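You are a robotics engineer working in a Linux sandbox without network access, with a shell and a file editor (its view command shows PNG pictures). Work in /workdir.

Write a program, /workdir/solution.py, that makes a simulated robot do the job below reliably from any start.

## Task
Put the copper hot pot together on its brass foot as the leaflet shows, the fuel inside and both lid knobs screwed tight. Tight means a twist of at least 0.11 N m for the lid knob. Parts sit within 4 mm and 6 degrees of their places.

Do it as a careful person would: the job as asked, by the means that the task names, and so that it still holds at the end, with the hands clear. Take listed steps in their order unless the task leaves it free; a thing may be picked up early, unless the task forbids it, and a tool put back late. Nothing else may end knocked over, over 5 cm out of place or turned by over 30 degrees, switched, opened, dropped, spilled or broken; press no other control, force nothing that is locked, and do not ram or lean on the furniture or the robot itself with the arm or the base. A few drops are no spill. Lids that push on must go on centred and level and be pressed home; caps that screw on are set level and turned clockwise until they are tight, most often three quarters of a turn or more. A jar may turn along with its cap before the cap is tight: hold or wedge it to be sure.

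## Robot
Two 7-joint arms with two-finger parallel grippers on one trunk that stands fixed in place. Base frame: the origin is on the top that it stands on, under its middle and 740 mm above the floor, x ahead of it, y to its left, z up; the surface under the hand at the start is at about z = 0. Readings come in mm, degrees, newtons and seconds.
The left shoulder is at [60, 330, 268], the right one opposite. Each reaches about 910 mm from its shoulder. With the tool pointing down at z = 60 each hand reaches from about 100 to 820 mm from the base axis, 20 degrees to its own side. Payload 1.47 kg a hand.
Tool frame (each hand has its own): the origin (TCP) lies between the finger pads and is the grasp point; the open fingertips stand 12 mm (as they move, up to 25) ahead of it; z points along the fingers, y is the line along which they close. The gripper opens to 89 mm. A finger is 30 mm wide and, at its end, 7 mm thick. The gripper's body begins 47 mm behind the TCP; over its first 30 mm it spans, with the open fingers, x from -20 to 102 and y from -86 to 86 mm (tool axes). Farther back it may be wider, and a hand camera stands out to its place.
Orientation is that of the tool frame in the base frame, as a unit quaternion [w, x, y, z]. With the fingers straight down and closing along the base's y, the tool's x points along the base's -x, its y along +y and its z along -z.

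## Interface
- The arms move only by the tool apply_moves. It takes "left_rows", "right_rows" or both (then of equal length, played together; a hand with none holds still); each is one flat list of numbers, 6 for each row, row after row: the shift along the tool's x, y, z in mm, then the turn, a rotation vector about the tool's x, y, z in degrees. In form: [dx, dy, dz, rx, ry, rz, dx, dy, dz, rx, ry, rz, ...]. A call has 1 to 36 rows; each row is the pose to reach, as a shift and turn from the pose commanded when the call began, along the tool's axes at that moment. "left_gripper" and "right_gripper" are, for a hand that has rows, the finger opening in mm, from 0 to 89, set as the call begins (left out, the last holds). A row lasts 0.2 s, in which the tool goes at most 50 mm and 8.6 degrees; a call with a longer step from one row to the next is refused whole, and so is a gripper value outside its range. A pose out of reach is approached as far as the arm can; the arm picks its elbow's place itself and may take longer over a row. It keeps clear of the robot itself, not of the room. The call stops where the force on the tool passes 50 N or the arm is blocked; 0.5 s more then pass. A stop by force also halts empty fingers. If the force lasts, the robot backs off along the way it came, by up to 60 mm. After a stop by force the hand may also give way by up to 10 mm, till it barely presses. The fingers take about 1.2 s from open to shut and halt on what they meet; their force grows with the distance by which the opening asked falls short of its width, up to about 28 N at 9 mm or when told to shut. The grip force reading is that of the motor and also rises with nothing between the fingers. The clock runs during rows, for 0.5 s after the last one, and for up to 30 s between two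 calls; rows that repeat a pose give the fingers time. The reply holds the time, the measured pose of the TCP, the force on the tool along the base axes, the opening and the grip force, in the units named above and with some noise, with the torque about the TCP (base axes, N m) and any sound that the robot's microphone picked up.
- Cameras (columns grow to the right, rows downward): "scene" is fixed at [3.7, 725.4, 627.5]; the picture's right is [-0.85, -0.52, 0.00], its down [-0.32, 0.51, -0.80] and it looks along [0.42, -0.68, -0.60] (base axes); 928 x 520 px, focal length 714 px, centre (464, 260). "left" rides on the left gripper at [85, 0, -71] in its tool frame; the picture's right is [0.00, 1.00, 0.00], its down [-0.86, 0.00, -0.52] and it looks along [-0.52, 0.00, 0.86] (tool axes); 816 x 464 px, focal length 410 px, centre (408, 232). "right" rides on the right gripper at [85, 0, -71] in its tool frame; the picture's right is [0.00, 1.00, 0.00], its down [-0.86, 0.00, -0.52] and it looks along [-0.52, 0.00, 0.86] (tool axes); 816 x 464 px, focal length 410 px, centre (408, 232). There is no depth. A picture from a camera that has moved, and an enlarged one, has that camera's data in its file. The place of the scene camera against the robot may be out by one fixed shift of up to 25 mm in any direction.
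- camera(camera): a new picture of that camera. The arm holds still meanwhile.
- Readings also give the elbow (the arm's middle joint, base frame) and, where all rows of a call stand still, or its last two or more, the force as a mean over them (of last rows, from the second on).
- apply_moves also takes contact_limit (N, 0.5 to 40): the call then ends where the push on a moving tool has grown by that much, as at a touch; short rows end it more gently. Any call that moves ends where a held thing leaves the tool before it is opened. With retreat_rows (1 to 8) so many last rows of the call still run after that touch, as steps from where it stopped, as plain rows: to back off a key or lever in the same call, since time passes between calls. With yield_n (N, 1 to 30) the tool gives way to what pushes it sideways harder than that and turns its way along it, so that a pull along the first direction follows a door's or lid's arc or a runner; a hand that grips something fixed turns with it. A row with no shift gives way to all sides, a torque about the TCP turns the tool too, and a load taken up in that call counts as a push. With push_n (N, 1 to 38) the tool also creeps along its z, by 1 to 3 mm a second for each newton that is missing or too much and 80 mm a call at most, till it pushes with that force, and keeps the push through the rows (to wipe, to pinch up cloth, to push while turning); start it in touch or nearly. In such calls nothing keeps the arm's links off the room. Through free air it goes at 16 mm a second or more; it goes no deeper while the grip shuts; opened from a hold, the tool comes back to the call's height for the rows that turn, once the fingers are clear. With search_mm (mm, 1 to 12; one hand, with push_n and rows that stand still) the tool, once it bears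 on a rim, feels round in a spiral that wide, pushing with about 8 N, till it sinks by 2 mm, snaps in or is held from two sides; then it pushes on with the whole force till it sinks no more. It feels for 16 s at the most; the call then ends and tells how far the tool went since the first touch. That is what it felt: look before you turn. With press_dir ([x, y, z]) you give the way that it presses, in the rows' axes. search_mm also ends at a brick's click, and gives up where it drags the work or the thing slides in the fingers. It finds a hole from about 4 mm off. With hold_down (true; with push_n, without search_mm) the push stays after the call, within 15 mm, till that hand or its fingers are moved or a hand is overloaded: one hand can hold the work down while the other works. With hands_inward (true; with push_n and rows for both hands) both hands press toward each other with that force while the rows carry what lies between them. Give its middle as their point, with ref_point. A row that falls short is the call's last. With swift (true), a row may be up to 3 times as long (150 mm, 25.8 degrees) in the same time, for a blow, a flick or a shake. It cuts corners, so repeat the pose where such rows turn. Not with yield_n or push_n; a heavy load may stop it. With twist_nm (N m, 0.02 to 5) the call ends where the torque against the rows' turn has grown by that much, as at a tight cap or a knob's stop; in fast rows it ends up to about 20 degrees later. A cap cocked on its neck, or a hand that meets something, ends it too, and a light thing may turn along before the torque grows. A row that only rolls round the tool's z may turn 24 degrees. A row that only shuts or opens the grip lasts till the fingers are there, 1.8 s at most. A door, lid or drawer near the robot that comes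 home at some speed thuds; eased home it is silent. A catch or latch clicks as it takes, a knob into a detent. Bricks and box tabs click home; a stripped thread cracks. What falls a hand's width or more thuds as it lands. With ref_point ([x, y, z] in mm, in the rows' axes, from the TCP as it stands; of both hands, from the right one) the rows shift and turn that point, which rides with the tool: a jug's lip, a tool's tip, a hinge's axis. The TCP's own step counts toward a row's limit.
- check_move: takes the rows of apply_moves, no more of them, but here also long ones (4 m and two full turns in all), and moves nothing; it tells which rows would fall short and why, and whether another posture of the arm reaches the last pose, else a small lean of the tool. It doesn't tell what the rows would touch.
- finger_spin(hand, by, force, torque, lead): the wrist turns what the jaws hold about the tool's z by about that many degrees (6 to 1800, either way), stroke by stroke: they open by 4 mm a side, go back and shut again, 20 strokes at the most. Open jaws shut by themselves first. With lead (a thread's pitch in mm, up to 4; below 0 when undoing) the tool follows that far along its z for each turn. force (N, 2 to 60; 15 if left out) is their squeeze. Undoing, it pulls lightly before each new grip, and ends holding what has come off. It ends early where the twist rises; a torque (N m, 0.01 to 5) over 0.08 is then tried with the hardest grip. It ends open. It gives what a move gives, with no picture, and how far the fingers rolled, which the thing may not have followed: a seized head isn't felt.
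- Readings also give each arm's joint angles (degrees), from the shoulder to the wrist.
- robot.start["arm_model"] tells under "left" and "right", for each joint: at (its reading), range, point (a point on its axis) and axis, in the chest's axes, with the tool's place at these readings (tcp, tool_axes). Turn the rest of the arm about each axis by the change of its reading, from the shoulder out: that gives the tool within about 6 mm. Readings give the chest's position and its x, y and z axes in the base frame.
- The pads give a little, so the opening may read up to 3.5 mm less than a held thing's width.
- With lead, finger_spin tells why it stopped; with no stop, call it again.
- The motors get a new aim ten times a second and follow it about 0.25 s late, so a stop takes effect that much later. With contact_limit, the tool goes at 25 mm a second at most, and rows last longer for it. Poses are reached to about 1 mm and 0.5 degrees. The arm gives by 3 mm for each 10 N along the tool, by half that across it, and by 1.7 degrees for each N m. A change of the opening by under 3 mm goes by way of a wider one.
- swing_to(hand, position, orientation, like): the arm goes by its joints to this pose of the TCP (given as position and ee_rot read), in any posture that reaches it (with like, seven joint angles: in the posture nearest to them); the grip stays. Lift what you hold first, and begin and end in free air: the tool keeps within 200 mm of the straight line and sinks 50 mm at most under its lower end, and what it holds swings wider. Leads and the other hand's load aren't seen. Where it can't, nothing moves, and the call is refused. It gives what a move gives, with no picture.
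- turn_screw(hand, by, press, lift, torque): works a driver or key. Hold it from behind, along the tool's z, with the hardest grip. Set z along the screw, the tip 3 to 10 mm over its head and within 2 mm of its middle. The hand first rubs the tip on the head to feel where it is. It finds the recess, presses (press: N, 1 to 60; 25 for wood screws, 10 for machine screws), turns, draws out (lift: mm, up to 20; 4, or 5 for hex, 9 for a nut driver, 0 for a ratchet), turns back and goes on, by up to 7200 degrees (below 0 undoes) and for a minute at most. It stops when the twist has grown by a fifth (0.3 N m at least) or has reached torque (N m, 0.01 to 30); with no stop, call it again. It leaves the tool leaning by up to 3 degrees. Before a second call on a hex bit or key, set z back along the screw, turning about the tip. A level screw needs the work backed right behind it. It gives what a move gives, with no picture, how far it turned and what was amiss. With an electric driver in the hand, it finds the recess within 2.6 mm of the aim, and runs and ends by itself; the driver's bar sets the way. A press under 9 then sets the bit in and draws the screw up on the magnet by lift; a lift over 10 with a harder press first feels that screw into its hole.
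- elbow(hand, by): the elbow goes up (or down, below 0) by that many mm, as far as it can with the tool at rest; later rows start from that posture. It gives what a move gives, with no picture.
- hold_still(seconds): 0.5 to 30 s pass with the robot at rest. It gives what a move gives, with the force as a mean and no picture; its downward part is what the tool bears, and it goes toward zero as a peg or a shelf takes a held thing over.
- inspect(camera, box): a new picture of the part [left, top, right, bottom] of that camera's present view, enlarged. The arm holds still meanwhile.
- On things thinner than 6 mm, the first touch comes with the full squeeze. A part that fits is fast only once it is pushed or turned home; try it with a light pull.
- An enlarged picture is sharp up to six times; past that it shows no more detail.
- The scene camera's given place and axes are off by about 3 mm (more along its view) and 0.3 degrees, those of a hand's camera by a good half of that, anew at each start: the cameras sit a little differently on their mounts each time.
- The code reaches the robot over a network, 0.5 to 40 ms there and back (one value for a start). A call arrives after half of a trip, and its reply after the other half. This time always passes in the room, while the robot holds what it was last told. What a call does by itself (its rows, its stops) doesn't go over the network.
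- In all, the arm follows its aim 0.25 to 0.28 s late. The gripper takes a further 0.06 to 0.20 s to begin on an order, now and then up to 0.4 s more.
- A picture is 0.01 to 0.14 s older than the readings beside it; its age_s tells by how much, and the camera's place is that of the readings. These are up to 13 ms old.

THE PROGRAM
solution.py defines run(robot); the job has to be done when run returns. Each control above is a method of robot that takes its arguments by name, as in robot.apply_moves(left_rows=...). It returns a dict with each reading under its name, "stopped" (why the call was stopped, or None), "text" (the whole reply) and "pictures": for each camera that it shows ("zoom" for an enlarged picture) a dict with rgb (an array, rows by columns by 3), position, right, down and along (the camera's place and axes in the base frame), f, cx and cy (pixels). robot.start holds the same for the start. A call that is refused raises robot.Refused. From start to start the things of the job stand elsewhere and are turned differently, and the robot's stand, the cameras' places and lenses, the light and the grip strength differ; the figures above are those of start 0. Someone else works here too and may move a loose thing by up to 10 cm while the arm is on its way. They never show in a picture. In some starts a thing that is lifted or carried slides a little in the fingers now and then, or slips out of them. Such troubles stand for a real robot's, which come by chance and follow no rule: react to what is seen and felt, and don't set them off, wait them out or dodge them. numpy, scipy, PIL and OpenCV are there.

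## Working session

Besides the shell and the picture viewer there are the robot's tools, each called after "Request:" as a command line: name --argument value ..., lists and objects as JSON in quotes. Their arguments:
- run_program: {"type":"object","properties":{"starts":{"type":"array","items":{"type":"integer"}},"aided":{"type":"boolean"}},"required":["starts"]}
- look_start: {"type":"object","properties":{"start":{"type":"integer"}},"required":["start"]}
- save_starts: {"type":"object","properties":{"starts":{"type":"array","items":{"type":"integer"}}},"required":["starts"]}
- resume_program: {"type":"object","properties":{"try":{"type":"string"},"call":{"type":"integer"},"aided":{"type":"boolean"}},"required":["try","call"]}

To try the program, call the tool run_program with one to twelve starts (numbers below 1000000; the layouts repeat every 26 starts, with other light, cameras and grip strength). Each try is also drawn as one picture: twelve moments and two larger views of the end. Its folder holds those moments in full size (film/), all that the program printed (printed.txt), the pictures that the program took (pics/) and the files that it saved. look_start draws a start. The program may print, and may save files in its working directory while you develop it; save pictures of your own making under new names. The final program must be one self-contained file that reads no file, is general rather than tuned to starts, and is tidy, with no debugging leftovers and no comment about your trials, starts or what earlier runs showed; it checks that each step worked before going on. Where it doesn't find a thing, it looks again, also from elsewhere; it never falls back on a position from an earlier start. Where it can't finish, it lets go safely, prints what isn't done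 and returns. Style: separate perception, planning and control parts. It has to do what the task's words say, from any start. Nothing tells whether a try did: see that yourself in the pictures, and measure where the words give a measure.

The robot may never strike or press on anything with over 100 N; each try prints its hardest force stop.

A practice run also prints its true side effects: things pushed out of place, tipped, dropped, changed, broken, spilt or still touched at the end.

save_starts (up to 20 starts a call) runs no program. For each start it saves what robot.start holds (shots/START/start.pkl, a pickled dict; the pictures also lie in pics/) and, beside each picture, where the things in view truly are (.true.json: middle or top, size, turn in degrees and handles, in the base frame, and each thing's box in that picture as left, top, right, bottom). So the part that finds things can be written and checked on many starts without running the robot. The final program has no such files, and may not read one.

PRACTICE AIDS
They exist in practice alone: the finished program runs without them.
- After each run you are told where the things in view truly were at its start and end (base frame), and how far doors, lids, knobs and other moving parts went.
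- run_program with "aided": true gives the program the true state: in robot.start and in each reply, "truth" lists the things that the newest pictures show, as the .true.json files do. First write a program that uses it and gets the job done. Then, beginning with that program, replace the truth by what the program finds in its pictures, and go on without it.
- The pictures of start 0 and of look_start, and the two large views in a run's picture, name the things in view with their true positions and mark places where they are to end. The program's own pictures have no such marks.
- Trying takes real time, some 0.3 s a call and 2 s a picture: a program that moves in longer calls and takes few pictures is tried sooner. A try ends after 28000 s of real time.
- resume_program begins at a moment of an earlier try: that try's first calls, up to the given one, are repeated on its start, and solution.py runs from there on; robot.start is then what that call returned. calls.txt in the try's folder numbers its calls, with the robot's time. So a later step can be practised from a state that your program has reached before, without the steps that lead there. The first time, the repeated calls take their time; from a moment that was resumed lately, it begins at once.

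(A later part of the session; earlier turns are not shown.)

```bash
cd /workdir && cat src/45_choose.py src/50_arm.py
```

```text
# ======================================================================================
# Planning: choosing the arm, the view and the grasp
# ======================================================================================

@dataclass
class Transfer:
    """One way to take an upright part from the table to its seat."""
    cost: float
    arm: "Arm"
    yaw: float
    lean: float
    final_yaw: float
    target: np.ndarray
    stroke: float = 0.0     # how far the hand can turn clockwise there


@dataclass
class Rescue:
    """One way to take a part that has fallen, or stands where it cannot be taken as usual."""
    cost: float
    arm: "Arm"
    width: float
    grasp: Pose

    @property
    def hover(self):
        return self.grasp.shifted(-APPROACH * self.grasp.axis)


def cheapest_first(options):
    return sorted(options, key=lambda option: option.cost)


class Planner:
    """Ranks ways to do a thing. A cost is 0 for an easy way and about 1 for a doubtful one."""

    def __init__(self, scene, arms):
        self.scene, self.arms = scene, arms
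        self.unrest = 0.0       # a random share in every cost, so that a way that failed is not repeated
        self.random = np.random.default_rng(0)

    def cost(self, arm, pose, opening, bodies):
        risk = self.scene.room.risk(pose(hand_points(opening)), bodies)
        return strain(arm.shoulder, pose.p, pose.R) + risk + self.unrest * self.random.random()

    def view_cost(self, arm, pose):
        wrist = wrap(tool_yaw(pose) - azimuth(pose.p - arm.shoulder))
        return self.cost(arm, pose, MAX_OPENING, self.scene.others()) + 0.002 * abs(wrist - arm.wrist)

    def views(self, arm, poses, point, wish):
        """(arm, pose) pairs, best first: the poses, or ones farther back, turned aside or for the other arm."""
        options = []
        for pose, back, aside in product(poses, (0, 110, 220), (0, -55, 55)):
            camera = pose @ CAMERA_MOUNT
            view = pose.turned(turn(aside * UP), camera.p).shifted(-back * camera.axis)
            cost = wish(tool_yaw(pose)) + back / 150 + abs(aside) / 60
            if point is not None:
                cost += self.scene.hides(point, view(CAMERA_MOUNT.p))
            for each in self.arms:
                change = 0 if each is arm else 1.3 if each.calibrated else 3
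                options.append((cost + self.view_cost(each, view) + change, each, view))
        return [option[1:] for option in sorted(options, key=lambda option: option[0])]

    def best_arm(self, *places):
        """The arm that reaches all of these places with most ease."""
        def effort(arm):
            reaches = [level_distance(place, arm.shoulder) for place in places]
            return sum(ramp(reach, 480, 680) + ramp(reach, 230, 110) for reach in reaches) + 0.2 * arm.parked
        return min(self.arms, key=effort)

    def calibrations(self, arm):
        """Wide parts in full sight, each with three poses round it."""
        def views_of(body, yaw):
            point = body.pose(body.shape.height * UP)
            return [viewpoint(point, distance, yaw + by) for by, distance in ((-90, 225), (0, 300), (90, 225))]

        wide = (FOOT, BOWL, LID)
        bodies = [body for body in self.scene.loose if body.shape in wide and body.on_its_feet]
        bodies += [body for body in self.scene.built if body.shape in wide][-1:]
        options = []
        for body, yaw in product(bodies, YAWS[::2]):
            poses = views_of(body, yaw)[::-1 if arm.wrist > 0 else 1]
            cost = sum(self.view_cost(arm, pose) for pose in poses) + 0.5 * (body.shape is not FOOT)
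            options.append((cost, body, poses))
        return [option[1:] for option in sorted(options, key=lambda option: option[0]) if option[0] < 6]

    def picks(self, arm, body, lean):
        """(yaw, cost) of the grasps round an upright part that have room."""
        opening, others = GRIPS[body.shape].open, self.scene.others(body)
        for yaw in YAWS:
            grasp = grasp_pose(body.shape, body.pose, yaw, lean)
            if self.scene.room.risk(grasp(hand_points(opening)), others) < 0.6:
                looking = self.view_cost(arm, close_view(body, yaw))
                yield yaw, self.cost(arm, grasp, opening, others) + 0.5 * looking + 0.03 * abs(lean) + 0.3 * arm.parked

    def transfers(self, step, body, wanted_yaw=None):
        grip, seat = GRIPS[body.shape], self.scene.seats(step)[0]
        others = [other for other in self.scene.loose if other is not body]

        @lru_cache(None)
        def place_cost(arm, yaw, lean):
            return self.cost(arm, grasp_pose(body.shape, seat, yaw, lean), grip.open, others)

        options = []
        for arm, lean in product(self.arms, span(grip.lean, 10.0)):
            for yaw, cost in self.picks(arm, body, lean):
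                for final in YAWS if wanted_yaw is None else yaw + wanted_yaw - body.pose.yaw + np.array([0, 180]):
                    twists = [wrap(a - azimuth(p - arm.shoulder)) for a, p in ((yaw, body.pose.p), (final, seat.p))]
                    total = cost + place_cost(arm, final, lean) + 0.002 * abs(twists[0] - twists[1])
                    options.append(Transfer(total, arm, yaw, lean, final, seat.p))
        return cheapest_first(options)

    def strokes(self, arm, seat):
        """The turns of a knob on this seat that keep the fingers clear of the chimney."""
        options = []
        for first, sweep in ((40, 80), (40, 50), (10, 50), (40, 25), (-15, 25)):
            ends = [grasp_pose(KNOB, seat, seat.yaw + first - by) for by in (0, sweep)]
            twists = [wrap(tool_yaw(pose) - azimuth(pose.p - arm.shoulder)) for pose in ends]
            if twists[0] > twists[1]:
                others = [body for body in self.scene.loose if level_distance(body.pose.p, seat.p) > 10]
                cost = sum(self.cost(arm, pose, GRIPS[KNOB].open, others) for pose in ends) + 0.03 * (80 - sweep)
                options.append(Transfer(cost, arm, seat.yaw + first, 0.0, seat.yaw + first, seat.p, sweep))
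        return cheapest_first(options)

    def knob_transfers(self, body):
        options = []
        for arm in self.arms:
            strokes = [stroke for seat in self.scene.free_studs() for stroke in self.strokes(arm, seat)]
            options += [replace(stroke, cost=stroke.cost + cost, yaw=yaw)
                        for yaw, cost in self.picks(arm, body, 0.0) for stroke in strokes]
        return cheapest_first(options)

    def grips_on_pot(self, body):
        """Grasps of the chimney or the lid's collar, between the knobs."""
        opening, options = GRIPS[body.shape].open, []
        for arm, side, askew in product(self.arms, (0, 180), (0, -20, 20)):
            yaw = self.scene.part(LID).pose.yaw + side + askew
            cost = self.cost(arm, grasp_pose(body.shape, body.pose, yaw), opening, self.scene.loose)
            options.append(Transfer(cost + 0.3 * arm.parked + 0.01 * abs(askew), arm, yaw, 0.0, yaw, body.pose.p))
        return cheapest_first(options)

    def best_stud_line(self):
        """The direction for the handles and studs that suits the arms that will screw the knobs on."""
        middle = self.scene.part(FOOT).pose.p + 115 * UP
        knobs = [body.pose.p for body in self.scene.loose if body.shape is KNOB]
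        arms = [self.best_arm(middle, *knobs[index:index + 1]) for index in (0, 1)]

        def cost(yaw):
            seats = [upright(middle + STUD_CIRCLE * heading(side), side) for side in (yaw, yaw + 180)]
            return sum(min((stroke.cost for stroke in self.strokes(arm, seat)), default=9)
                       for arm, seat in zip(arms, seats))
        return min(YAWS, key=cost)

    def rescues(self, body):
        """Grasps of a part in any pose that fit in beside it and let the hand right it."""
        bodies, options = [body, *self.scene.near(body)], []
        for rank, hold in enumerate(HOLDS[body.shape]):
            places, axes, off_centre = hold_poses(body, hold)
            points = hand_points(min(hold.width + 12, MAX_OPENING), dense=True)
            costs = 0.15 * rank + 0.03 * off_centre + 0.5 * (1 + axes[:, 2, 2]) + righting(body.pose.axis @ axes)[1]
            for back in (0, 12, 28, 50, APPROACH):
                hopeful = costs < 8
                swept = places[hopeful, None] + (points - back * UP) @ axes[hopeful].transpose(0, 2, 1)
                costs[hopeful] += scraping(swept, bodies)
            for arm in self.arms:
                for index in np.argsort(costs + strain(arm.shoulder, places, axes))[:100]:
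                    option = Rescue(costs[index] + 0.3 * arm.parked, arm, hold.width, Pose(places[index], axes[index]))
                    option.cost += self.cost(arm, option.grasp, round(hold.width + 12), ())
                    option.cost += 0.5 * self.cost(arm, option.hover, MAX_OPENING, self.scene.others(body))
                    options.append(option)
        return [option for option in cheapest_first(options) if option.cost < 8]

    def way_out(self, load):
        """The shift, straight up or back along the fingers, that frees a rescued part."""
        tool, bodies = load.arm.tool, self.scene.near(load.body)
        skin = np.concatenate([load.body.pose(load.shape.skin), tool(hand_points(round(load.width)))])
        along = np.arange(8, 100, 8)[:, None, None]
        way = min((UP, -tool.axis), key=lambda way: scraping(skin + along * way, bodies).sum())
        lengths = np.arange(CLEARANCE, 200, 8)
        return way * next((length for length in lengths
                           if self.scene.room.depths(tool(load.points) + length * way, bodies).max() < 0), APPROACH)

    def put_downs(self, load):
        """Tool poses that stand the load, as upright as may be, on a free place from where it can go to the pot."""
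        places, room = self.scene.room.free_places(load.shape, self.scene.others())
        costs = 0.001 * level_distance(places, load.body.middle) + 0.01 * np.maximum(75 - room, 0)
        costs += 0.01 * np.maximum(TRUNK_ZONE - places[:, 0], 0)
        for arm in (load.arm, self.best_arm(self.scene.part(FOOT).pose.p)):
            costs += 0.005 * np.maximum(abs(level_distance(places, arm.shoulder) - 390) - 130, 0)
        axes, options = righting(load.held.axis)[0], []
        for _ in range(6):
            index = costs.argmin()
            for yaw in YAWS:
                tool = Pose([0, 0, 0], turn(UP * yaw) @ axes)
                body = Body(load.shape, tool @ load.held)
                lowest = min(body.bottom, tool(hand_points(round(load.width)))[:, 2].min())
                tool = tool.shifted(places[index] - [*body.middle[:2], lowest])
                options.append((costs[index] + self.view_cost(load.arm, tool.shifted(2 * UP)), tool))
            costs[np.linalg.norm(places - places[index], axis=1) < 40] += 10
        return [tool for _, tool in sorted(options, key=lambda option: option[0])]


# ======================================================================================
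# Control: one arm
# ======================================================================================

FELL_SHORT = "the arm fell short"
PLAIN_POSTURE = (-25.0, 0.0, 125.0, 0.0, 80.0)      # joints 2 to 6 with the hand upright at middle reach


class Setback(Exception):
    """Something did not work out, and can be tried again."""
    attempts = 1            # how many of a step's attempts it uses up


class OutOfReach(Setback):
    """The arm does not get there from the posture that it is in."""


class GraveSetback(Setback):
    """Something that should not be tried often: a search in vain, or a move that ran into something."""
    attempts = 4


class Arm:
    """Moves are rows from the commanded pose, so the arm keeps track of that as its aim."""

    def __init__(self, robot, name, readings):
        self.robot, self.name, self.readings = robot, name, readings
        model = robot.start["arm_model"][name]
        self.shoulder = np.add(model["point"][1], readings["chest position"])
        self.side = float(np.sign(self.shoulder[1]))
        self.base_sense = np.sign(model["axis"][0][2])
        self.wrist_sense = -np.sign(np.dot(model["axis"][-1], model["tool_axes"][2]))
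        self.lens = robot.start["pictures"][name]
        self.mount = CAMERA_MOUNT
        self.calibrated = self.at_rest = False
        self.parked = True
        self.aim = self.tool
        self.passed = self.aim.p        # the middle of the last move

    def call(self, control, **arguments):
        try:
            reply = getattr(self.robot, control)(**arguments)
        except self.robot.Refused as refusal:
            raise Setback(f"{control} was refused: {refusal}") from refusal
        self.readings.update(reply)
        return reply

    def reading(self, key):
        return self.readings[f"{self.name}_{key}"]

    @property
    def tool(self):
        w, x, y, z = self.reading("ee_rot")
        return Pose(self.reading("position"), Rotation.from_quat([x, y, z, w]).as_matrix())

    @property
    def opening(self):
        return float(self.reading("grip_width"))

    @property
    def wrist(self):
        return self.wrist_sense * self.reading("joint angles")[-1]

    @property
    def is_contorted(self):
        return abs(np.subtract(self.reading("joint angles")[1:6], PLAIN_POSTURE)).max() > 70

    def rows(self, poses):
        """Shifts and turns from the aim; the turns count on past half a turn."""
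        to_aim, rows, last = self.aim.inverse(), [], np.zeros(3)
        for step in (to_aim @ pose for pose in poses):
            short = rotation_vector(step.R)
            last = min(short, short - 360 * unit(short), key=lambda vector: np.linalg.norm(vector - last))
            rows += [round(float(value), 4) for value in (*step.p, *last)]
        return {f"{self.name}_rows": rows}

    def can_reach(self, poses):
        """Whether the arm can go round to the first pose and on through the others."""
        path = arc_path(self.shoulder, self.aim, poses[0], self.wrist, 150, 40) + list(poses[1:])
        return "fall short" not in self.call("check_move", **self.rows(path))["text"]

    def follow(self, poses, opening=None, **options):
        """Play the poses, one a row; returns why the arm stopped early, or None."""
        if opening is not None:
            options[f"{self.name}_gripper"] = float(np.clip(opening, 0, MAX_OPENING))
        self.parked = self.at_rest = False
        for first in range(0, len(poses), 36):
            rows, start = poses[first:first + 36], self.aim.p
            reply = self.call("apply_moves", **self.rows(rows), **options)
            stopped = reply["stopped"] and reply["stopped"].split(";")[0].rstrip(".")
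            self.passed = (start + self.tool.p) / 2
            moved, self.aim = rows[-1] is not self.aim, rows[-1]
            if "push_n" in options:
                self.aim = self.aim.shifted(self.aim.axis * ((self.tool.p - self.aim.p) @ self.aim.axis))
            miss = self.aim.inverse() @ self.tool
            if not stopped and (np.linalg.norm(miss.p) > 10 or np.linalg.norm(rotation_vector(miss.R)) > 6):
                stopped = FELL_SHORT
            if stopped:
                self.aim = self.tool
                return stopped
            if moved:
                self.aim = self.aim @ Pose(0.3 * miss.p, turn(0.3 * rotation_vector(miss.R)))
        return None

    def move(self, poses, opening=None, **options):
        stopped = self.follow(poses, opening, **options)
        if stopped == FELL_SHORT:
            raise OutOfReach(stopped)
        if stopped:
            raise GraveSetback(stopped) if "passed its limit" in stopped else Setback(stopped)

    def unwind(self, goal):
        """Swing to the goal in the arm's plainest posture."""
        x, y, z, w = Rotation.from_matrix(goal.R).as_quat()
        bearing = azimuth(goal.p - self.shoulder)
        like = [self.base_sense * bearing, *PLAIN_POSTURE, self.wrist_sense * wrap(tool_yaw(goal) - bearing)]
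        self.call("swing_to", hand=self.name, position=goal.p.tolist(), orientation=[w, x, y, z], like=like)
        self.aim, self.at_rest = self.tool, False

    def line(self, goal, step=25.0, **options):
        self.move(line_path(self.aim, goal, step), **options)

    def rise(self, height, **options):
        self.line(self.aim.shifted(height * UP), **options)

    def lower(self, goal, gentle=15.0):
        """Go down to the goal, slowly at the end; returns why it stopped, as at a touch."""
        slow = goal.shifted(np.clip(self.aim.p[2] - goal.p[2], 0, gentle) * UP)
        return self.follow(line_path(self.aim, slow, 5.0, 2.0) + line_path(slow, goal, 2.0), contact_limit=4)

    def set_fingers(self, opening):
        self.follow([self.aim], opening)

    def rest(self):
        if not self.at_rest:
            self.follow([self.aim])
            self.at_rest = True

    def settle(self, goal, point, tolerance):
        """Each move lands a little differently: repeat it till a point of the tool frame is on target."""
        for _ in range(8):
            self.line(goal)
            self.rest()
            if level_distance(self.tool(point), goal(point)) < tolerance:
                break

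    def twist(self):
        """The mean torque against a clockwise turn."""
        torques = []
        for _ in range(4):
            self.follow([self.aim])
            torques.append(self.reading("wrist_torque")[2])
        return float(np.mean(torques))

    def look(self, point=None, radius=None):
        """A picture of the hand's camera, enlarged round the point if one is given."""
        self.rest()
        if point is None:
            picture = self.call("camera", camera=self.name)["pictures"][self.name]
        else:
            size = np.array(self.lens["rgb"].shape[1::-1])
            *offset, depth = (self.tool @ self.mount).inverse()(point)
            half = size * np.clip(self.lens["f"] * radius / depth / size[1], 1 / 12, 1 / 2)
            pixel = (self.lens["cx"], self.lens["cy"]) + self.lens["f"] * np.array(offset) / depth
            middle = np.clip(pixel, half, size - half)
            box = [int(round(v)) for v in (*(middle - half), *(middle + half))]
            picture = self.call("inspect", camera=self.name, box=box)["pictures"]["zoom"]
        return View(picture, self.mount, self.tool, self.opening)

    def look_at(self, body, margin=12.0):
        return self.look(body.middle, np.hypot(body.shape.radius, 0.3 * body.shape.height) + margin)


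@dataclass
class Load:
    """A part in a hand; held is its pose in the tool frame."""
    arm: Arm
    shape: Shape
    held: Pose
    width: float

    @property
    def body(self):
        return Body(self.shape, self.arm.tool @ self.held)

    @property
    def points(self):
        return np.concatenate([hand_points(round(self.width)), self.held(envelope(self.shape))])

    @property
    def is_held(self):
        return abs(self.arm.opening - self.width) < min(4, 0.6 * self.width)

    def check(self):
        if not self.is_held:
            raise Setback(f"the {self.shape.name} has slipped out of the fingers")

    def tool_for(self, pose):
        return pose @ self.held.inverse()
```

```bash
cd /workdir && cat src/60_task.py
```

```text
# ======================================================================================
# Control: getting about, looking and handling
# ======================================================================================

SEEN = 0.6                  # least support of a fit that is believed
FOUND = 0.48                # the same for a part in any pose, whose outline has fainter edges
SURE = 0.75                 # least support that rules out a part lying askew


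class Worker:
    """Both arms, of which one works while the other is parked."""

    def __init__(self, robot):
        readings = dict(robot.start)
        self.arms = [Arm(robot, name, readings) for name in ("right", "left")]
        self.scene = Scene()
        self.planner = Planner(self.scene, self.arms)
        self.load = None
        self.lost = None        # where the part that is wanted was last seen, if it is missing
        self.tried = []         # where it has been looked for in vain

    # ---- getting about ---------------------------------------------------------------

    def use(self, arm):
        for other in self.arms:
            if other is not arm and not other.parked:
                self.park(other)

    def park(self, arm):
        bearing = 60 * arm.side
        place = arm.shoulder + 330 * heading(bearing)
        goal = Pose([*place[:2], 330], tool_down(bearing + np.clip(arm.wrist, -100, 100)))
        with suppress(OutOfReach):
            self.travel(arm, goal)
        if arm.is_contorted or np.linalg.norm(arm.tool.p - goal.p) > 10:
            arm.unwind(goal)
        arm.parked = True

    def travel(self, arm, goal):
        """Go there over everything in the way; an empty hand opens wide."""
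        room, bodies = self.scene.room, self.scene.others()
        if self.load and self.load.arm is arm:
            arm.move(low_route(arm.shoulder, arm.aim, goal, arm.wrist, room, self.load.points, bodies))
        else:
            arm.move(route(arm.shoulder, arm.aim, goal, arm.wrist, room, hand_points(MAX_OPENING), bodies), MAX_OPENING)

    def go_to_view(self, arm, poses, point=None, wish=lambda side: 0.0):
        """Look from about one of the poses; wish is a further cost of a side. Returns the arm that went."""
        checks = Counter()
        for each, pose in self.planner.views(arm, poses, point, wish):
            checks[each] += 1
            if checks[each] <= 16:
                self.use(each)
                if each.can_reach([pose]):
                    self.travel(each, pose)
                    return each
        raise OutOfReach("no place to look from is in reach")

    def go_near(self, arm, body, side=None, period=360):
        """Go to a close view of the body, from that side if it can be done. Returns the arm that went."""
        point = body.middle + body.shape.size * UP if body.on_its_feet else None
        if side is None:
            return self.go_to_view(arm, [close_view(body, yaw) for yaw in YAWS], point)
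        poses = [close_view(body, side + by) for by in YAWS]
        return self.go_to_view(arm, poses, point, lambda yaw: 0.02 * abs(wrap(yaw - side, period)))

    def views_round(self, point, distance, radius, apart):
        """Views of a place, each from a new side, for as long as an arm gets to one."""
        def crowding(side):
            return sum(ramp(abs(wrap(side - earlier)), apart, 0.5 * apart) for earlier in sides)

        arm, sides, failures = self.planner.best_arm(point), [], 0
        while failures < 2:
            try:
                arm = self.go_to_view(arm, [viewpoint(point, distance, yaw) for yaw in YAWS], point, crowding)
            except OutOfReach:
                failures += 1
                self.use(None)
            else:
                view = arm.look(point, radius)
                sides.append(view.side(point))
                yield view

    # ---- finding things --------------------------------------------------------------

    def survey(self, radius=350.0, shift=0.0):
        """Wide pictures of the whole table, taken by each arm as it swings outward."""
        views = []
        for arm in self.arms:
            self.use(arm)
            for bearing in (np.arange(-30, 100 if arm.side > 0 else 20, 40) + shift) * arm.side:
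                place = arm.shoulder + radius * heading(bearing)
                self.travel(arm, Pose([*place[:2], 400], tool_down(bearing + 90 * arm.side)))
                views.append(arm.look())
        return views

    def map_room(self, views):
        bases = [Body(ARM_BASE, upright([*arm.shoulder[:2], 0])) for arm in self.arms]
        for view in views:
            self.scene.room.carve(view, self.scene.others() + bases)

    def take_stock(self):
        """Find all the parts, the surest first so that no place is given to two of them."""
        views, loose = self.survey(), self.scene.loose
        wanted = [FOOT] + [step.shape for step in STEPS]
        found = [(merit, Body(shape, pose))
                 for shape in dict.fromkeys(wanted) for merit, pose in find_candidates(views, shape)]
        for merit, body in sorted(found, key=lambda entry: -entry[0]):
            if merit > 0.2 and body.shape in wanted and not any(body.overlaps(other) for other in loose):
                wanted.remove(body.shape)
                loose.append(body)
        self.map_room(views)

    def calibrate(self, arm):
        """Find the camera's true pose on the hand from three views of a wide part, if one is in reach."""
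        self.use(arm)
        for body, poses in [] if arm.calibrated else self.planner.calibrations(arm)[:6]:
            if all(arm.can_reach([pose]) for pose in poses):
                break
        else:
            return
        views, fits, near = [], [], self.scene.near(body)
        for pose in poses:
            self.travel(arm, pose)
            views.append(arm.look_at(body, 20))
            fits.append(fit_standing(views[-1], body.shape, body.pose, near, search=20))
            if fits[-1].support < SEEN:
                self.forget(body)
                raise Setback(f"the {body.shape.name} is not where it was")
        mount, place, spread = fit_mount(views, body, [fit.pose for fit in fits], near, arm.mount)
        if spread > 0.3:
            raise Setback("the views for the camera's place do not agree")
        arm.mount, arm.calibrated = mount, True
        body.pose = Pose(place, body.pose.R)

    def forget(self, body):
        if body in self.scene.loose:
            self.scene.loose.remove(body)

    def lose(self, body):
        self.forget(body)
        self.lost = body.middle * (1, 1, not body.on_its_feet)

    def examine(self, arm, body, side=None):
        """Look closely at a part that should stand on the table; True if it does."""
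        arm = self.go_near(arm, body, side)
        guess = upright(body.pose.p, body.pose.yaw)
        fit = fit_standing(arm.look_at(body, 25), body.shape, guess, self.scene.near(body), search=20)
        if fit.support < SURE:
            return False
        body.pose = fit.pose
        if body.shape in RODS:
            self.measure_yaw(arm, body, arm.look_at(body, 25))
        return True

    def look_closely(self, shape, place, reach):
        """The part, if it stands or lies within reach of the place."""
        standing, others = Body(shape, upright([*place[:2], 0])), self.scene.around(place)
        round_it = self.views_round(place, 240 + shape.size, reach + shape.size, 70)
        views = list(islice(round_it, 1))
        if views and not any(standing.overlaps(other) for other in others):
            fit = fit_standing(views[0], shape, standing.pose, others, search=reach)
            if fit.support >= SURE:
                return Body(shape, fit.pose)
        views += islice(round_it, 2)
        fit = fit_fallen(views, shape, place, reach, others)
        return Body(shape, fit.pose) if fit.support >= FOUND else None

    def look_over(self, shape, body):
        """Where the part may have landed on or against the body."""
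        others = self.scene.around(body.middle)
        top = max(other.top for other in others if level_distance(other.middle, body.middle) < 30)
        point, reach = np.array([*body.middle[:2], top / 2]), body.shape.radius + shape.size + 15
        views = list(islice(self.views_round(point, 330 + top / 2, reach + 20, 90), 4))
        fit = fit_fallen(views, shape, point, reach, others)
        return Body(shape, fit.pose).middle if fit.support >= 0.7 * FOUND else None

    def leads(self, shape, place):
        """Ever more places where a lost part may be: round where it was, on the pot, on the whole table."""
        def on_the_mat(views, count):
            for merit, pose in find_candidates(views, shape, self.scene.others(), self.tried)[:count]:
                if merit > 0.08:
                    self.tried.append(Body(shape, pose))
                    yield self.tried[-1].middle, views

        if place is not None:
            if place[2] > 0:
                yield place, []
            views = []
            for view in islice(self.views_round(place * (1, 1, 0), 420, 400, 90), 2):
                views.append(view)
                yield from on_the_mat(views, 2)
            wide = [body for body in self.scene.around(place) if body in self.scene.loose and body.shape.radius > 40]
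            for body in self.scene.built[:1] + wide:
                lead = self.look_over(shape, body)
                if lead is not None:
                    yield lead, []
        for radius, shift in ((350, 0), (430, 15), (280, -10)):
            yield from on_the_mat(self.survey(radius, shift), 3)

    def search(self, shape):
        for lead, views in self.leads(shape, self.lost):
            body = self.look_closely(shape, lead, 15 + 0.6 * shape.size)
            if body and not any(body.overlaps(other) for other in self.scene.others() if other.shape is shape):
                self.scene.loose.append(body)
                self.lost, self.tried = None, []
                self.map_room(views)
                return body
        self.tried = []
        raise GraveSetback(f"the {shape.name} is not to be found")

    def measure_yaw(self, arm, body, view):
        """Find the lid's studs or the bowl's handles: plainly in one view, or alike from two sides."""
        near, earlier = self.scene.near(body), []
        for _ in range(4):
            placed = fit_standing(view, body.shape, body.pose, near, search=3)
            fit = fit_yaw(view, Body(body.shape, placed.pose), RODS[body.shape], near)
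            side, yaw = view.side(body.pose.p), fit.pose.yaw
            askew, likely = wrap(side - yaw, 180), fit.support >= 0.4 and fit.points >= 20
            plain = fit.support >= 0.5 and (body.shape is LID or abs(askew) < 35)   # a handle must face the camera
            if likely and (plain or any(abs(wrap(yaw - y, 180)) < 2 and abs(wrap(side - s)) > 10 for s, y in earlier)):
                body.pose = fit.pose
                return
            if likely:
                earlier.append((side, yaw))
            arm = self.go_near(arm, body, yaw - np.copysign(15, askew) if likely else side + 65, 180)
            view = arm.look_at(body, 25)
        raise Setback(f"the fittings of the {body.shape.name} cannot be made out")

    # ---- taking and putting ----------------------------------------------------------

    def first_in_reach(self, body, options):
        """The first of the transfers that the arm can truly do, or None."""
        @lru_cache(None)
        def can_pick(arm, yaw, lean):
            grasp = grasp_pose(body.shape, body.pose, yaw, lean)
            return arm.can_reach([grasp.shifted(100 * UP), grasp.shifted(-2 * UP)])

        @lru_cache(None)
        def can_place(arm, target, yaw, lean, stroke):
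            ends = [grasp_pose(body.shape, upright(np.subtract(target, 3 * UP)), yaw - by, lean) for by in (0, stroke)]
            return arm.can_reach([ends[0].shifted(100 * UP), *ends])

        for option in options:
            if option.cost > options[0].cost + 4 or can_pick.cache_info().misses + can_place.cache_info().misses > 30:
                break
            self.use(option.arm)
            if can_pick(option.arm, option.yaw, option.lean) and can_place(
                    option.arm, tuple(option.target), option.final_yaw, option.lean, option.stroke):
                return option
        return None

    def grip(self, body, transfer):
        """Close the fingers on an upright part, after a last look from just above it."""
        arm, shape, grip = transfer.arm, body.shape, GRIPS[body.shape]
        above = (shape.height - grip.tips + 12) * UP
        hover = grasp_pose(shape, body.pose, transfer.yaw, transfer.lean).shifted(above)
        turned = np.linalg.norm(rotation_vector(arm.aim.R.T @ hover.R))
        if turned > 3 or level_distance(arm.aim.p, hover.p) > 90 or not body.on_its_feet:
            self.travel(arm, hover.shifted(50 * UP))
        arm.line(hover, opening=grip.open)
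        fit = fit_standing(arm.look_at(body), shape, body.pose, self.scene.near(body), search=5)
        if fit.support < SEEN:
            raise Setback(f"the {shape.name} is no longer under the hand")
        body.pose = fit.pose
        grasp = grasp_pose(shape, body.pose, transfer.yaw, transfer.lean)
        if level_distance(grasp.p, hover.p) > 2:
            arm.line(grasp.shifted(above))
        if arm.lower(grasp, gentle=0):
            raise Setback(f"the fingers met something on the way to the {shape.name}")
        arm.set_fingers(0)
        if abs(arm.opening - grip.width) > 3.5:
            raise Setback(f"the fingers closed to {arm.opening:.0f} mm on the {shape.name}")
        held = arm.tool.inverse() @ body.pose
        held.p[1] = -grip.offset        # the fingers have centred it
        return Load(arm, shape, held, arm.opening)

    def pick(self, body, transfer):
        self.load = self.grip(body, transfer)
        self.forget(body)
        transfer.arm.rise(CLEARANCE, step=8)

    def measure_load(self, load, view):
        """Find where the part now sits in the fingers."""
        load.check()
        fit = fit_held(view, load.shape, load.body.pose, swing=3)
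        if fit.support < 0.8:
            wide = fit_held(view, load.shape, load.body.pose, search=9, swing=18)
            fit = wide if wide.support > fit.support + 0.05 else fit
        if fit.support < SEEN:
            raise Setback(f"the {load.shape.name} does not sit right in the fingers")
        if load.shape is LID:
            studs = fit_yaw(view, Body(LID, fit.pose), STUD, search=15)
            fit = studs if studs.support >= 0.5 and studs.points >= 20 else fit
        load.held = view.tool.inverse() @ fit.pose

    def let_go(self, load):
        """Open the fingers and lift them clear."""
        arm, body = load.arm, load.body
        arm.set_fingers(arm.opening + 14)
        arm.rise(body.top - arm.tool(hand_points(round(load.width)))[:, 2].min() + 10, step=12)

    def release(self):
        load, self.load = self.load, None
        body = load.body
        self.scene.loose.append(body)
        self.let_go(load)
        return body

    def put_down(self):
        """Stand the part in the hand on a free place of the mat."""
        arm, goals = self.load.arm, self.planner.put_downs(self.load)
        goal = next((goal for goal in goals[:20] if arm.can_reach([goal.shifted(60 * UP), goal])), goals[0])
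        self.travel(arm, goal.shifted(CLEARANCE * UP))
        arm.lower(goal.shifted(-12 * UP), gentle=28)
        body = self.release()
        if body.pose.tilt < 25:
            body.pose = upright([*body.middle[:2], 0], body.pose.yaw)

    def rescue(self, body):
        """Take a part as it lies and put it down on a better place, more upright."""
        print(f"Moving the {body.shape.name} to a free place; it is tilted by {body.pose.tilt:.0f} degrees.")
        for option in self.planner.rescues(body)[:30]:
            self.use(option.arm)
            if option.arm.can_reach([option.hover, option.grasp]):
                break
        else:
            raise GraveSetback(f"there is no way to take the {body.shape.name}")
        arm = option.arm
        self.travel(arm, option.hover)
        arm.set_fingers(option.width + 12)
        arm.follow(line_path(arm.aim, option.grasp, 5.0), contact_limit=5)
        if np.linalg.norm(arm.tool.p - option.grasp.p) < 5:
            arm.set_fingers(0)
        if abs(arm.opening - option.width) > 6 or arm.opening < 1.5:
            arm.set_fingers(option.width + 12)
            arm.line(option.hover, step=15)
            raise Setback(f"the fingers did not get round the {body.shape.name}")
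        self.load = Load(arm, body.shape, arm.tool.inverse() @ body.pose, arm.opening)
        self.forget(body)
        arm.line(arm.aim.shifted(self.planner.way_out(self.load)), step=10)
        self.put_down()

    def free_hands(self):
        """After a setback: put down what is held, note where a lost part may be, and lift the hands."""
        if self.load and self.load.is_held:
            self.put_down()
        elif self.load:
            self.lost, self.load = self.load.arm.passed * (1, 1, 0), None
        for arm in self.arms:
            if not arm.parked and arm.aim.p[2] < 280:
                if arm.opening < 75 and arm.reading("finger_force") > 5:
                    arm.set_fingers(arm.opening + 14)
                arm.follow(line_path(arm.aim, arm.aim.shifted(60 * UP), 15))
```

```bash
cd /workdir && cat src/70_job.py
```

```text
# ======================================================================================
# Control: the job
# ======================================================================================

TIGHT = 0.17                # the twist that a knob is given; 0.11 is asked
ENTRY = 8.0                 # how far a knob goes over its stud before the thread takes
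THREAD = 900.0              # a knob runs freely for at least this many degrees
ATTEMPTS = 14               # at one step


class Assembly(Worker):
    def __init__(self, robot):
        super().__init__(robot)
        self.disturbed = False      # whether the pot may have been knocked since it was last checked

    # ---- fetching a part -------------------------------------------------------------

    def plan(self, step, body, yaw_known):
        if step.shape is KNOB:
            return self.first_in_reach(body, self.planner.knob_transfers(body))
        wanted_yaw = None
        if yaw_known:
            wanted_yaw = self.scene.part(BOWL).pose.yaw if step.shape is LID else self.planner.best_stud_line()
        return self.first_in_reach(body, self.planner.transfers(step, body, wanted_yaw))

    def locate(self, step):
        """The part to fit next: one that has gone astray, else the one farthest from the pot."""
        shape, foot = step.shape, self.scene.part(FOOT).pose.p
        if self.lost is not None and level_distance(self.lost, self.scene.seat(step, self.lost).p) < 25:
            self.lost = Body(shape, self.scene.seat(step, self.lost)).middle
        known = [body for body in self.scene.loose if body.shape is shape]
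        known.sort(key=lambda body: (body.on_its_feet, -level_distance(body.pose.p, foot)))
        if known and not known[0].on_its_feet:
            self.lose(known[0])
        return known[0] if known and self.lost is None else self.search(shape)

    def is_in_place(self, step, body):
        """Whether a part that was found on the pot can stay where it is."""
        if step.shape is KNOB:
            return self.scene.is_on_stud(body)
        return self.scene.is_seated(step, body) and self.sits(step, body)

    def fetch(self, step):
        """The step's part and how to take it; without a transfer if it is on its seat already."""
        doubted = []            # places where it seemed to stand, but did not
        for _ in range(8):
            body = self.locate(step)
            if body.on_its_feet and all(level_distance(body.pose.p, place) > 8 for place in doubted[-1:]):
                if self.disturbed:
                    self.audit()
                transfer, planned_for = self.plan(step, body, False), body.pose.p
                arm = transfer.arm if transfer else self.planner.best_arm(body.pose.p)
                self.calibrate(arm)
                if not self.examine(arm, body, transfer and transfer.yaw):
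                    print(f"The {step.shape.name} is not where it was.")
                    doubted.append(body.pose.p)
                    self.lose(body)
                    continue
                if step.shape in RODS or level_distance(planned_for, body.pose.p) > 12:
                    transfer = self.plan(step, body, step.shape in RODS)
                if transfer:
                    self.calibrate(transfer.arm)
                    return body, transfer
            elif self.is_in_place(step, body):
                return body, None
            self.rescue(body)
        raise Setback(f"the {step.shape.name} cannot be taken")

    # ---- seating a part --------------------------------------------------------------

    def remeasure(self, view, body, load):
        """Correct the place of a part of the pot, if enough of it is in sight."""
        others = [load.body, *self.scene.near(body)]
        fit = fit_standing(view, body.shape, body.pose, others, search=3, slack=(2, 2, 0, 0, 0, 0))
        if fit.points >= 40 and fit.support >= SEEN:
            body.pose = fit.pose
        elif fit.points >= 100 and fit.support < 0.3:
            raise Setback(f"the {body.shape.name} is not where it was")

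    def seat(self, step, yaw):
        """Lower the part in the hand onto its base till it bears there."""
        load, base = self.load, self.scene.part(step.base)
        arm = load.arm
        top = max(body.top for body in self.scene.built)
        target = upright(self.scene.target(step), yaw)
        above = (top + 18 - target.p[2]) * UP
        self.travel(arm, load.tool_for(target.shifted(above)))
        for _ in range(3):
            view = arm.look_at(Body(load.shape, load.body.pose.shifted(-10 * UP)), 25)
            self.measure_load(load, view)
            self.remeasure(view, base, load)
            target = upright(self.scene.target(step), yaw)
            goal = load.tool_for(target)
            arm.line(goal.shifted(above))
            if step.shape is TABLET:        # the fingers do not fit into the cup
                fingertips = goal(hand_points(GRIPS[TABLET].width))[:, 2].min()
                arm.lower(goal.shifted(max(top + 1.5 - fingertips, 0) * UP))
                home = load.body.pose.p[2] < top - 2
            else:
                arm.lower(goal.shifted(-3.5 * UP))
                home = abs(load.body.pose.p[2] - target.p[2]) < 2.2
            load.check()
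            if home:
                return
            print(f"The {step.shape.name} stopped {load.body.pose.p[2] - target.p[2]:.1f} mm over its seat.")
            arm.line(goal.shifted(above), step=10)
        raise Setback(f"the {step.shape.name} does not go home")

    def sits(self, step, body):
        """Look at a part on the pot; True if it sits as it should."""
        arm = self.planner.best_arm(body.pose.p)
        self.calibrate(arm)
        arm = self.go_near(arm, body, tool_yaw(arm.aim))
        view, near = arm.look_at(body, 25), self.scene.near(body)
        seat = upright(self.scene.seat(step, body.pose.p).p, body.pose.yaw)
        fit = fit_standing(view, body.shape, seat, near, search=6, slack=(5, 5, 1.5, 2, 2, 0))
        if fit.support < SEEN or not self.scene.is_seated(step, Body(body.shape, fit.pose)):
            return False
        level = upright([*fit.pose.p[:2], seat.p[2]], body.pose.yaw)
        body.pose = fit_standing(view, body.shape, level, near, search=1.5, slack=(2, 2, 0, 0, 0, 0)).pose
        if step.shape in RODS:
            self.measure_yaw(arm, body, view)
        return step.shape is not LID or abs(wrap(body.pose.yaw - self.scene.part(BOWL).pose.yaw, 180)) < 3

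    def centre_tablet(self, step, tablet):
        """Slide a tablet that has dropped to one side of its cup to the middle, under the fingertips."""
        for _ in range(2):
            shift = (self.scene.seats(step)[0].p - tablet.pose.p) * (1, 1, 0)
            if np.linalg.norm(shift) < 2.8:
                return
            arm = self.planner.best_arm(tablet.pose.p)
            touch = Pose(tablet.pose.p + (TABLET.height + fingertip_reach(0)) * UP, tool_down(tool_yaw(arm.aim)))
            self.travel(arm, touch.shifted(20 * UP))
            arm.set_fingers(0)
            if arm.lower(touch.shifted(-3 * UP), gentle=8):
                arm.follow(line_path(arm.aim, arm.aim.shifted(shift), 0.7), push_n=3)
            arm.rise(25)
            if not self.sits(step, tablet):
                raise Setback("the fuel tablet does not sit right")

    def audit(self):
        """Measure the pot again after a mishap, and take off what has left its seat."""
        built = self.scene.built
        foot, arm = built[0], self.planner.best_arm(built[0].pose.p)
        self.calibrate(arm)
        poses = [viewpoint(foot.pose.p + 40 * heading(yaw), 250 + built[-1].top, yaw) for yaw in YAWS]
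        arm = self.go_to_view(arm, poses)
        view = arm.look(foot.pose.p, 170)
        for search in (8, 30, 110):
            fit = fit_standing(view, FOOT, foot.pose, self.scene.near(foot), search, slack=(5, 5, 0, 0, 0, 0))
            if fit.support >= SEEN and fit.points >= 40:
                shift = fit.pose.p - foot.pose.p
                for body in built if np.linalg.norm(shift) > 1.5 else ():
                    body.pose = body.pose.shifted(shift)
                break
        else:
            if len(built) == 1:
                built.clear()
                raise Setback("the brass foot is not where it was")
        if built[-1].shape is KNOB:
            self.knob_is_home(arm, built[-1])
        elif len(built) > 1 and not self.sits(STEPS[len(built) - 2], built[-1]):
            self.scene.loose.append(built.pop())
            raise Setback(f"the {self.scene.loose[-1].shape.name} has left its seat")
        self.disturbed = False

    # ---- the knobs -------------------------------------------------------------------

    def start_knob(self, step, transfer, yaw):
        """Push the knob in the hand over its stud, down to where the thread begins."""
        load, lid = self.load, self.scene.part(LID)
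        arm = load.arm

        def over_stud(height):
            stud = self.scene.seat(step, transfer.target).p
            return load.tool_for(upright(stud + (STUD_TIP - step.seat + height) * UP, yaw))

        def depth():
            return lid.pose.p[2] + STUD_TIP - load.body.pose.p[2]

        self.travel(arm, over_stud(13))
        self.remeasure(arm.look(), lid, load)
        for _ in range(4):
            view = arm.look(load.body.pose.p, 32)
            self.measure_load(load, view)
            stud = fit_yaw(view, lid, STUD, [load.body], search=4)
            if stud.support >= 0.5:
                lid.pose = stud.pose
            if load.body.pose.tilt > 8:
                raise Setback("the knob sits askew in the fingers")
            arm.settle(over_stud(2), load.held.p, 0.4)
            arm.follow([arm.aim] * 12, push_n=6)
            if depth() < ENTRY - 1.5 and load.is_held:
                arm.follow([arm.aim] * 6, push_n=6)
            if depth() < 3 and load.is_held:
                arm.follow([arm.aim] * 5, push_n=6, search_mm=2)
            load.check()
            if depth() >= 3 or not self.lifts_off(load, over_stud(13)):
                load.held = load.held.shifted((ENTRY - depth()) * UP)
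                return
            print("The knob has missed its stud.")
        raise Setback("the knob does not go over its stud")

    def lifts_off(self, load, goal):
        """Lift the knob off its stud; if the lid comes up with it, put both down again and return False."""
        arm, lid, down = load.arm, self.scene.part(LID), load.arm.aim
        arm.line(goal, step=5)
        others = [load.body, *self.scene.near(lid)]
        fit = fit_standing(arm.look(), LID, lid.pose, others, search=3, slack=(2, 2, 0, 0, 0, 0))
        if fit.support >= SEEN:
            lid.pose = fit.pose
        else:
            arm.lower(down)
        return fit.support >= SEEN

    def screw_knob(self, load, transfer):
        """Turn the knob clockwise, stroke by stroke, till it is tight."""
        arm, place = load.arm, load.body.pose.p
        first, sweep = transfer.final_yaw, transfer.stroke

        def turning(by, step):
            count = int(np.ceil(abs(by) / step))
            return [arm.aim.turned(turn(-by * share * UP), place) for share in np.arange(1, count + 1) / count]

        def left_to_turn():
            return wrap(tool_yaw(arm.tool) - first + sweep)

        for turned in np.arange(0, 2 * THREAD, sweep):
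            stopped = arm.follow(turning(sweep, 7.5 if turned + sweep < THREAD else 3), push_n=2, twist_nm=0.07)
            while stopped and load.is_held and left_to_turn() > -3:
                twist = arm.twist()
                if twist >= TIGHT:
                    print(f"The knob is tight at {twist:.2f} N m.")
                    arm.follow(turning(-3.3, 1))        # ease off, as the twist has pushed the lid off centre
                    return
                arm.follow(turning(np.clip((TIGHT + 0.02 - twist) / 0.015, 2, 5), 2.5))
            arm.set_fingers(GRIPS[KNOB].width + 8)
            regrip = grasp_pose(KNOB, upright(place - 1.5 * UP), first)
            arm.move(line_path(arm.aim, regrip, turn_step=16), swift=True)
            arm.set_fingers(0)
            load.check()
        raise Setback("the knob does not come tight")

    def measure_top(self, view):
        """Find how the lid, the chimney and the bowl's handles have moved as a knob was tightened."""
        lid, chimney, bowl = (self.scene.part(shape) for shape in (LID, CHIMNEY, BOWL))
        for body in (lid, chimney):
            fit = fit_standing(view, body.shape, body.pose, self.scene.near(body), search=6, slack=(5, 5, 0, 0, 0, 0))
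            if fit.support >= SEEN:
                body.pose = fit.pose
        bowl.pose = upright([*(lid.pose.p + chimney.pose.p)[:2] / 2, bowl.pose.p[2]], bowl.pose.yaw)
        handles = fit_yaw(view, bowl, HANDLE, self.scene.near(bowl), search=10)
        if handles.support >= 0.38 and handles.points >= 20:
            bowl.pose = handles.pose

    def knob_is_home(self, arm, knob):
        """Look at a knob that was screwed on; True if it is down on the lid."""
        lid = self.scene.part(LID)
        arm = self.go_near(arm, knob, azimuth(knob.pose.p - lid.pose.p))
        view = arm.look_at(knob, 25)
        self.measure_top(arm.look())
        fit = fit_standing(view, KNOB, knob.pose, self.scene.near(knob), search=8, slack=(5, 5, 1.5, 2, 2, 0))
        if fit.support < SEEN:
            return False
        lid.pose = upright(lid.pose.p, lid.pose.yaw + wrap(azimuth(fit.pose.p - lid.pose.p) - lid.pose.yaw, 180))
        for other in self.scene.knobs():
            other.pose = self.scene.seat(KNOB_STEP, other.pose.p)
        knob.pose = upright(fit.pose.p)
        return self.scene.is_seated(KNOB_STEP, Body(KNOB, fit.pose))

    def fit_knob(self, step, knob, transfer):
        if transfer:
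            yaw = knob.pose.yaw + transfer.final_yaw - transfer.yaw
            self.pick(knob, transfer)
            self.start_knob(step, transfer, yaw)
            load, self.load = self.load, None       # from here on it stays on its stud
            knob = load.body
            self.scene.loose.append(knob)
        else:
            seat = self.scene.seat(step, knob.middle)
            knob.pose = upright([*knob.middle[:2], seat.p[2] + 1])
            transfer = self.first_in_reach(knob, cheapest_first(
                stroke for arm in self.arms for stroke in self.planner.strokes(arm, seat)))
            if not transfer:
                raise Setback("the knob on its stud is out of reach")
            self.calibrate(transfer.arm)
            load = self.grip(knob, transfer)
        self.screw_knob(load, transfer)
        self.let_go(load)
        if not self.knob_is_home(load.arm, knob):
            raise Setback("the knob is not down on the lid")
        return knob

    def straighten(self, body, play):
        """Tightening pushes the bowl and the lid about: take the chimney or the lid and set it in the middle."""
        foot, knobs = self.scene.part(FOOT).pose.p, self.scene.knobs()
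        for _ in range(3):
            twist = wrap(self.scene.part(BOWL).pose.yaw - body.pose.yaw, 180) if body.shape is LID else 0.0
            if level_distance(body.pose.p, foot) < play and abs(twist) < 2.5:
                return
            transfer = self.first_in_reach(body, self.planner.grips_on_pot(body))
            if not transfer:
                break
            arm = transfer.arm
            self.calibrate(arm)
            load = self.grip(body, transfer)
            centred = upright([*foot[:2], body.pose.p[2]], body.pose.yaw + twist)
            arm.move(line_path(arm.aim, load.tool_for(centred), 1.0, 1.0))
            self.let_go(load)
            for moved in (*knobs, body) if body.shape is LID else (body,):
                moved.pose = centred @ body.pose.inverse() @ moved.pose
            self.knob_is_home(arm, min(knobs, key=lambda knob: level_distance(knob.pose.p, arm.tool(CAMERA_MOUNT.p))))
        print(f"The {body.shape.name} stays {level_distance(body.pose.p, foot):.1f} mm off the foot's axis.")

    # ---- the steps -------------------------------------------------------------------

    def find_foot(self):
        feet = [body for body in self.scene.loose if body.shape is FOOT]
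        foot = feet[0] if feet else self.search(FOOT)
        arm = self.planner.best_arm(foot.pose.p, *[body.pose.p for body in self.scene.loose if body.shape is CUP])
        self.calibrate(arm)
        found = self.examine(arm, foot)
        self.forget(foot)
        if not found:
            raise Setback("the brass foot is not where it was")
        foot.pose = upright([*foot.pose.p[:2], 0])
        self.scene.built.append(foot)

    def fit(self, step):
        body, transfer = self.fetch(step)
        if step.shape is KNOB:
            body = self.fit_knob(step, body, transfer)
        elif transfer:
            yaw = body.pose.yaw + transfer.final_yaw - transfer.yaw
            self.pick(body, transfer)
            self.seat(step, yaw)
            body = self.release()
            if not self.sits(step, body):
                raise Setback(f"the {step.shape.name} does not sit right")
        if step.shape is TABLET:
            self.centre_tablet(step, body)
        self.forget(body)
        self.scene.built.append(body)
        print(f"The {step.shape.name} is fitted.")

    def carry_on(self):
        """Go on from wherever the job stands."""
        built = self.scene.built
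        if not self.scene.others():
            self.take_stock()
            for arm in self.arms[::-1]:
                self.calibrate(arm)
        if not built:
            self.find_foot()
        while len(built) <= len(STEPS):
            step = STEPS[len(built) - 1]
            if step.shape is DAMPER:
                self.straighten(self.scene.part(CHIMNEY), 2.6)
                self.straighten(self.scene.part(LID), 2.3)
            self.fit(step)
            self.planner.unrest = 0.0

    def build(self):
        """Work till the pot is together; a setback is passed on once a step has used up its attempts."""
        used, setback = Counter(), None
        while True:
            try:
                if setback:
                    self.free_hands()
                if isinstance(setback, OutOfReach):
                    self.use(None)
                return self.carry_on()
            except Setback as trouble:
                setback, stage = trouble, len(self.scene.built)
                used[stage] += setback.attempts
                if used[stage] >= ATTEMPTS:
                    raise
                print(f"Setback: {setback}.")
                self.planner.unrest = min(0.1 * (used[stage] - 1), 0.8)
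                self.disturbed = stage > 0

    def withdraw(self):
        """Put down whatever is still held and take both hands away."""
        for _ in range(3):
            try:
                self.free_hands()
                self.use(None)
                return
            except Setback as setback:
                print(f"Setback: {setback}.")


def run(robot):
    job = Assembly(robot)
    try:
        job.build()
        outcome = "The hot pot is together."
    except Exception as reason:
        left = ", ".join(step.shape.name for step in STEPS[max(len(job.scene.built) - 1, 0):])
        outcome = f"Not done: {left}. Given up because {reason}."
    job.withdraw()
    print(outcome)
```

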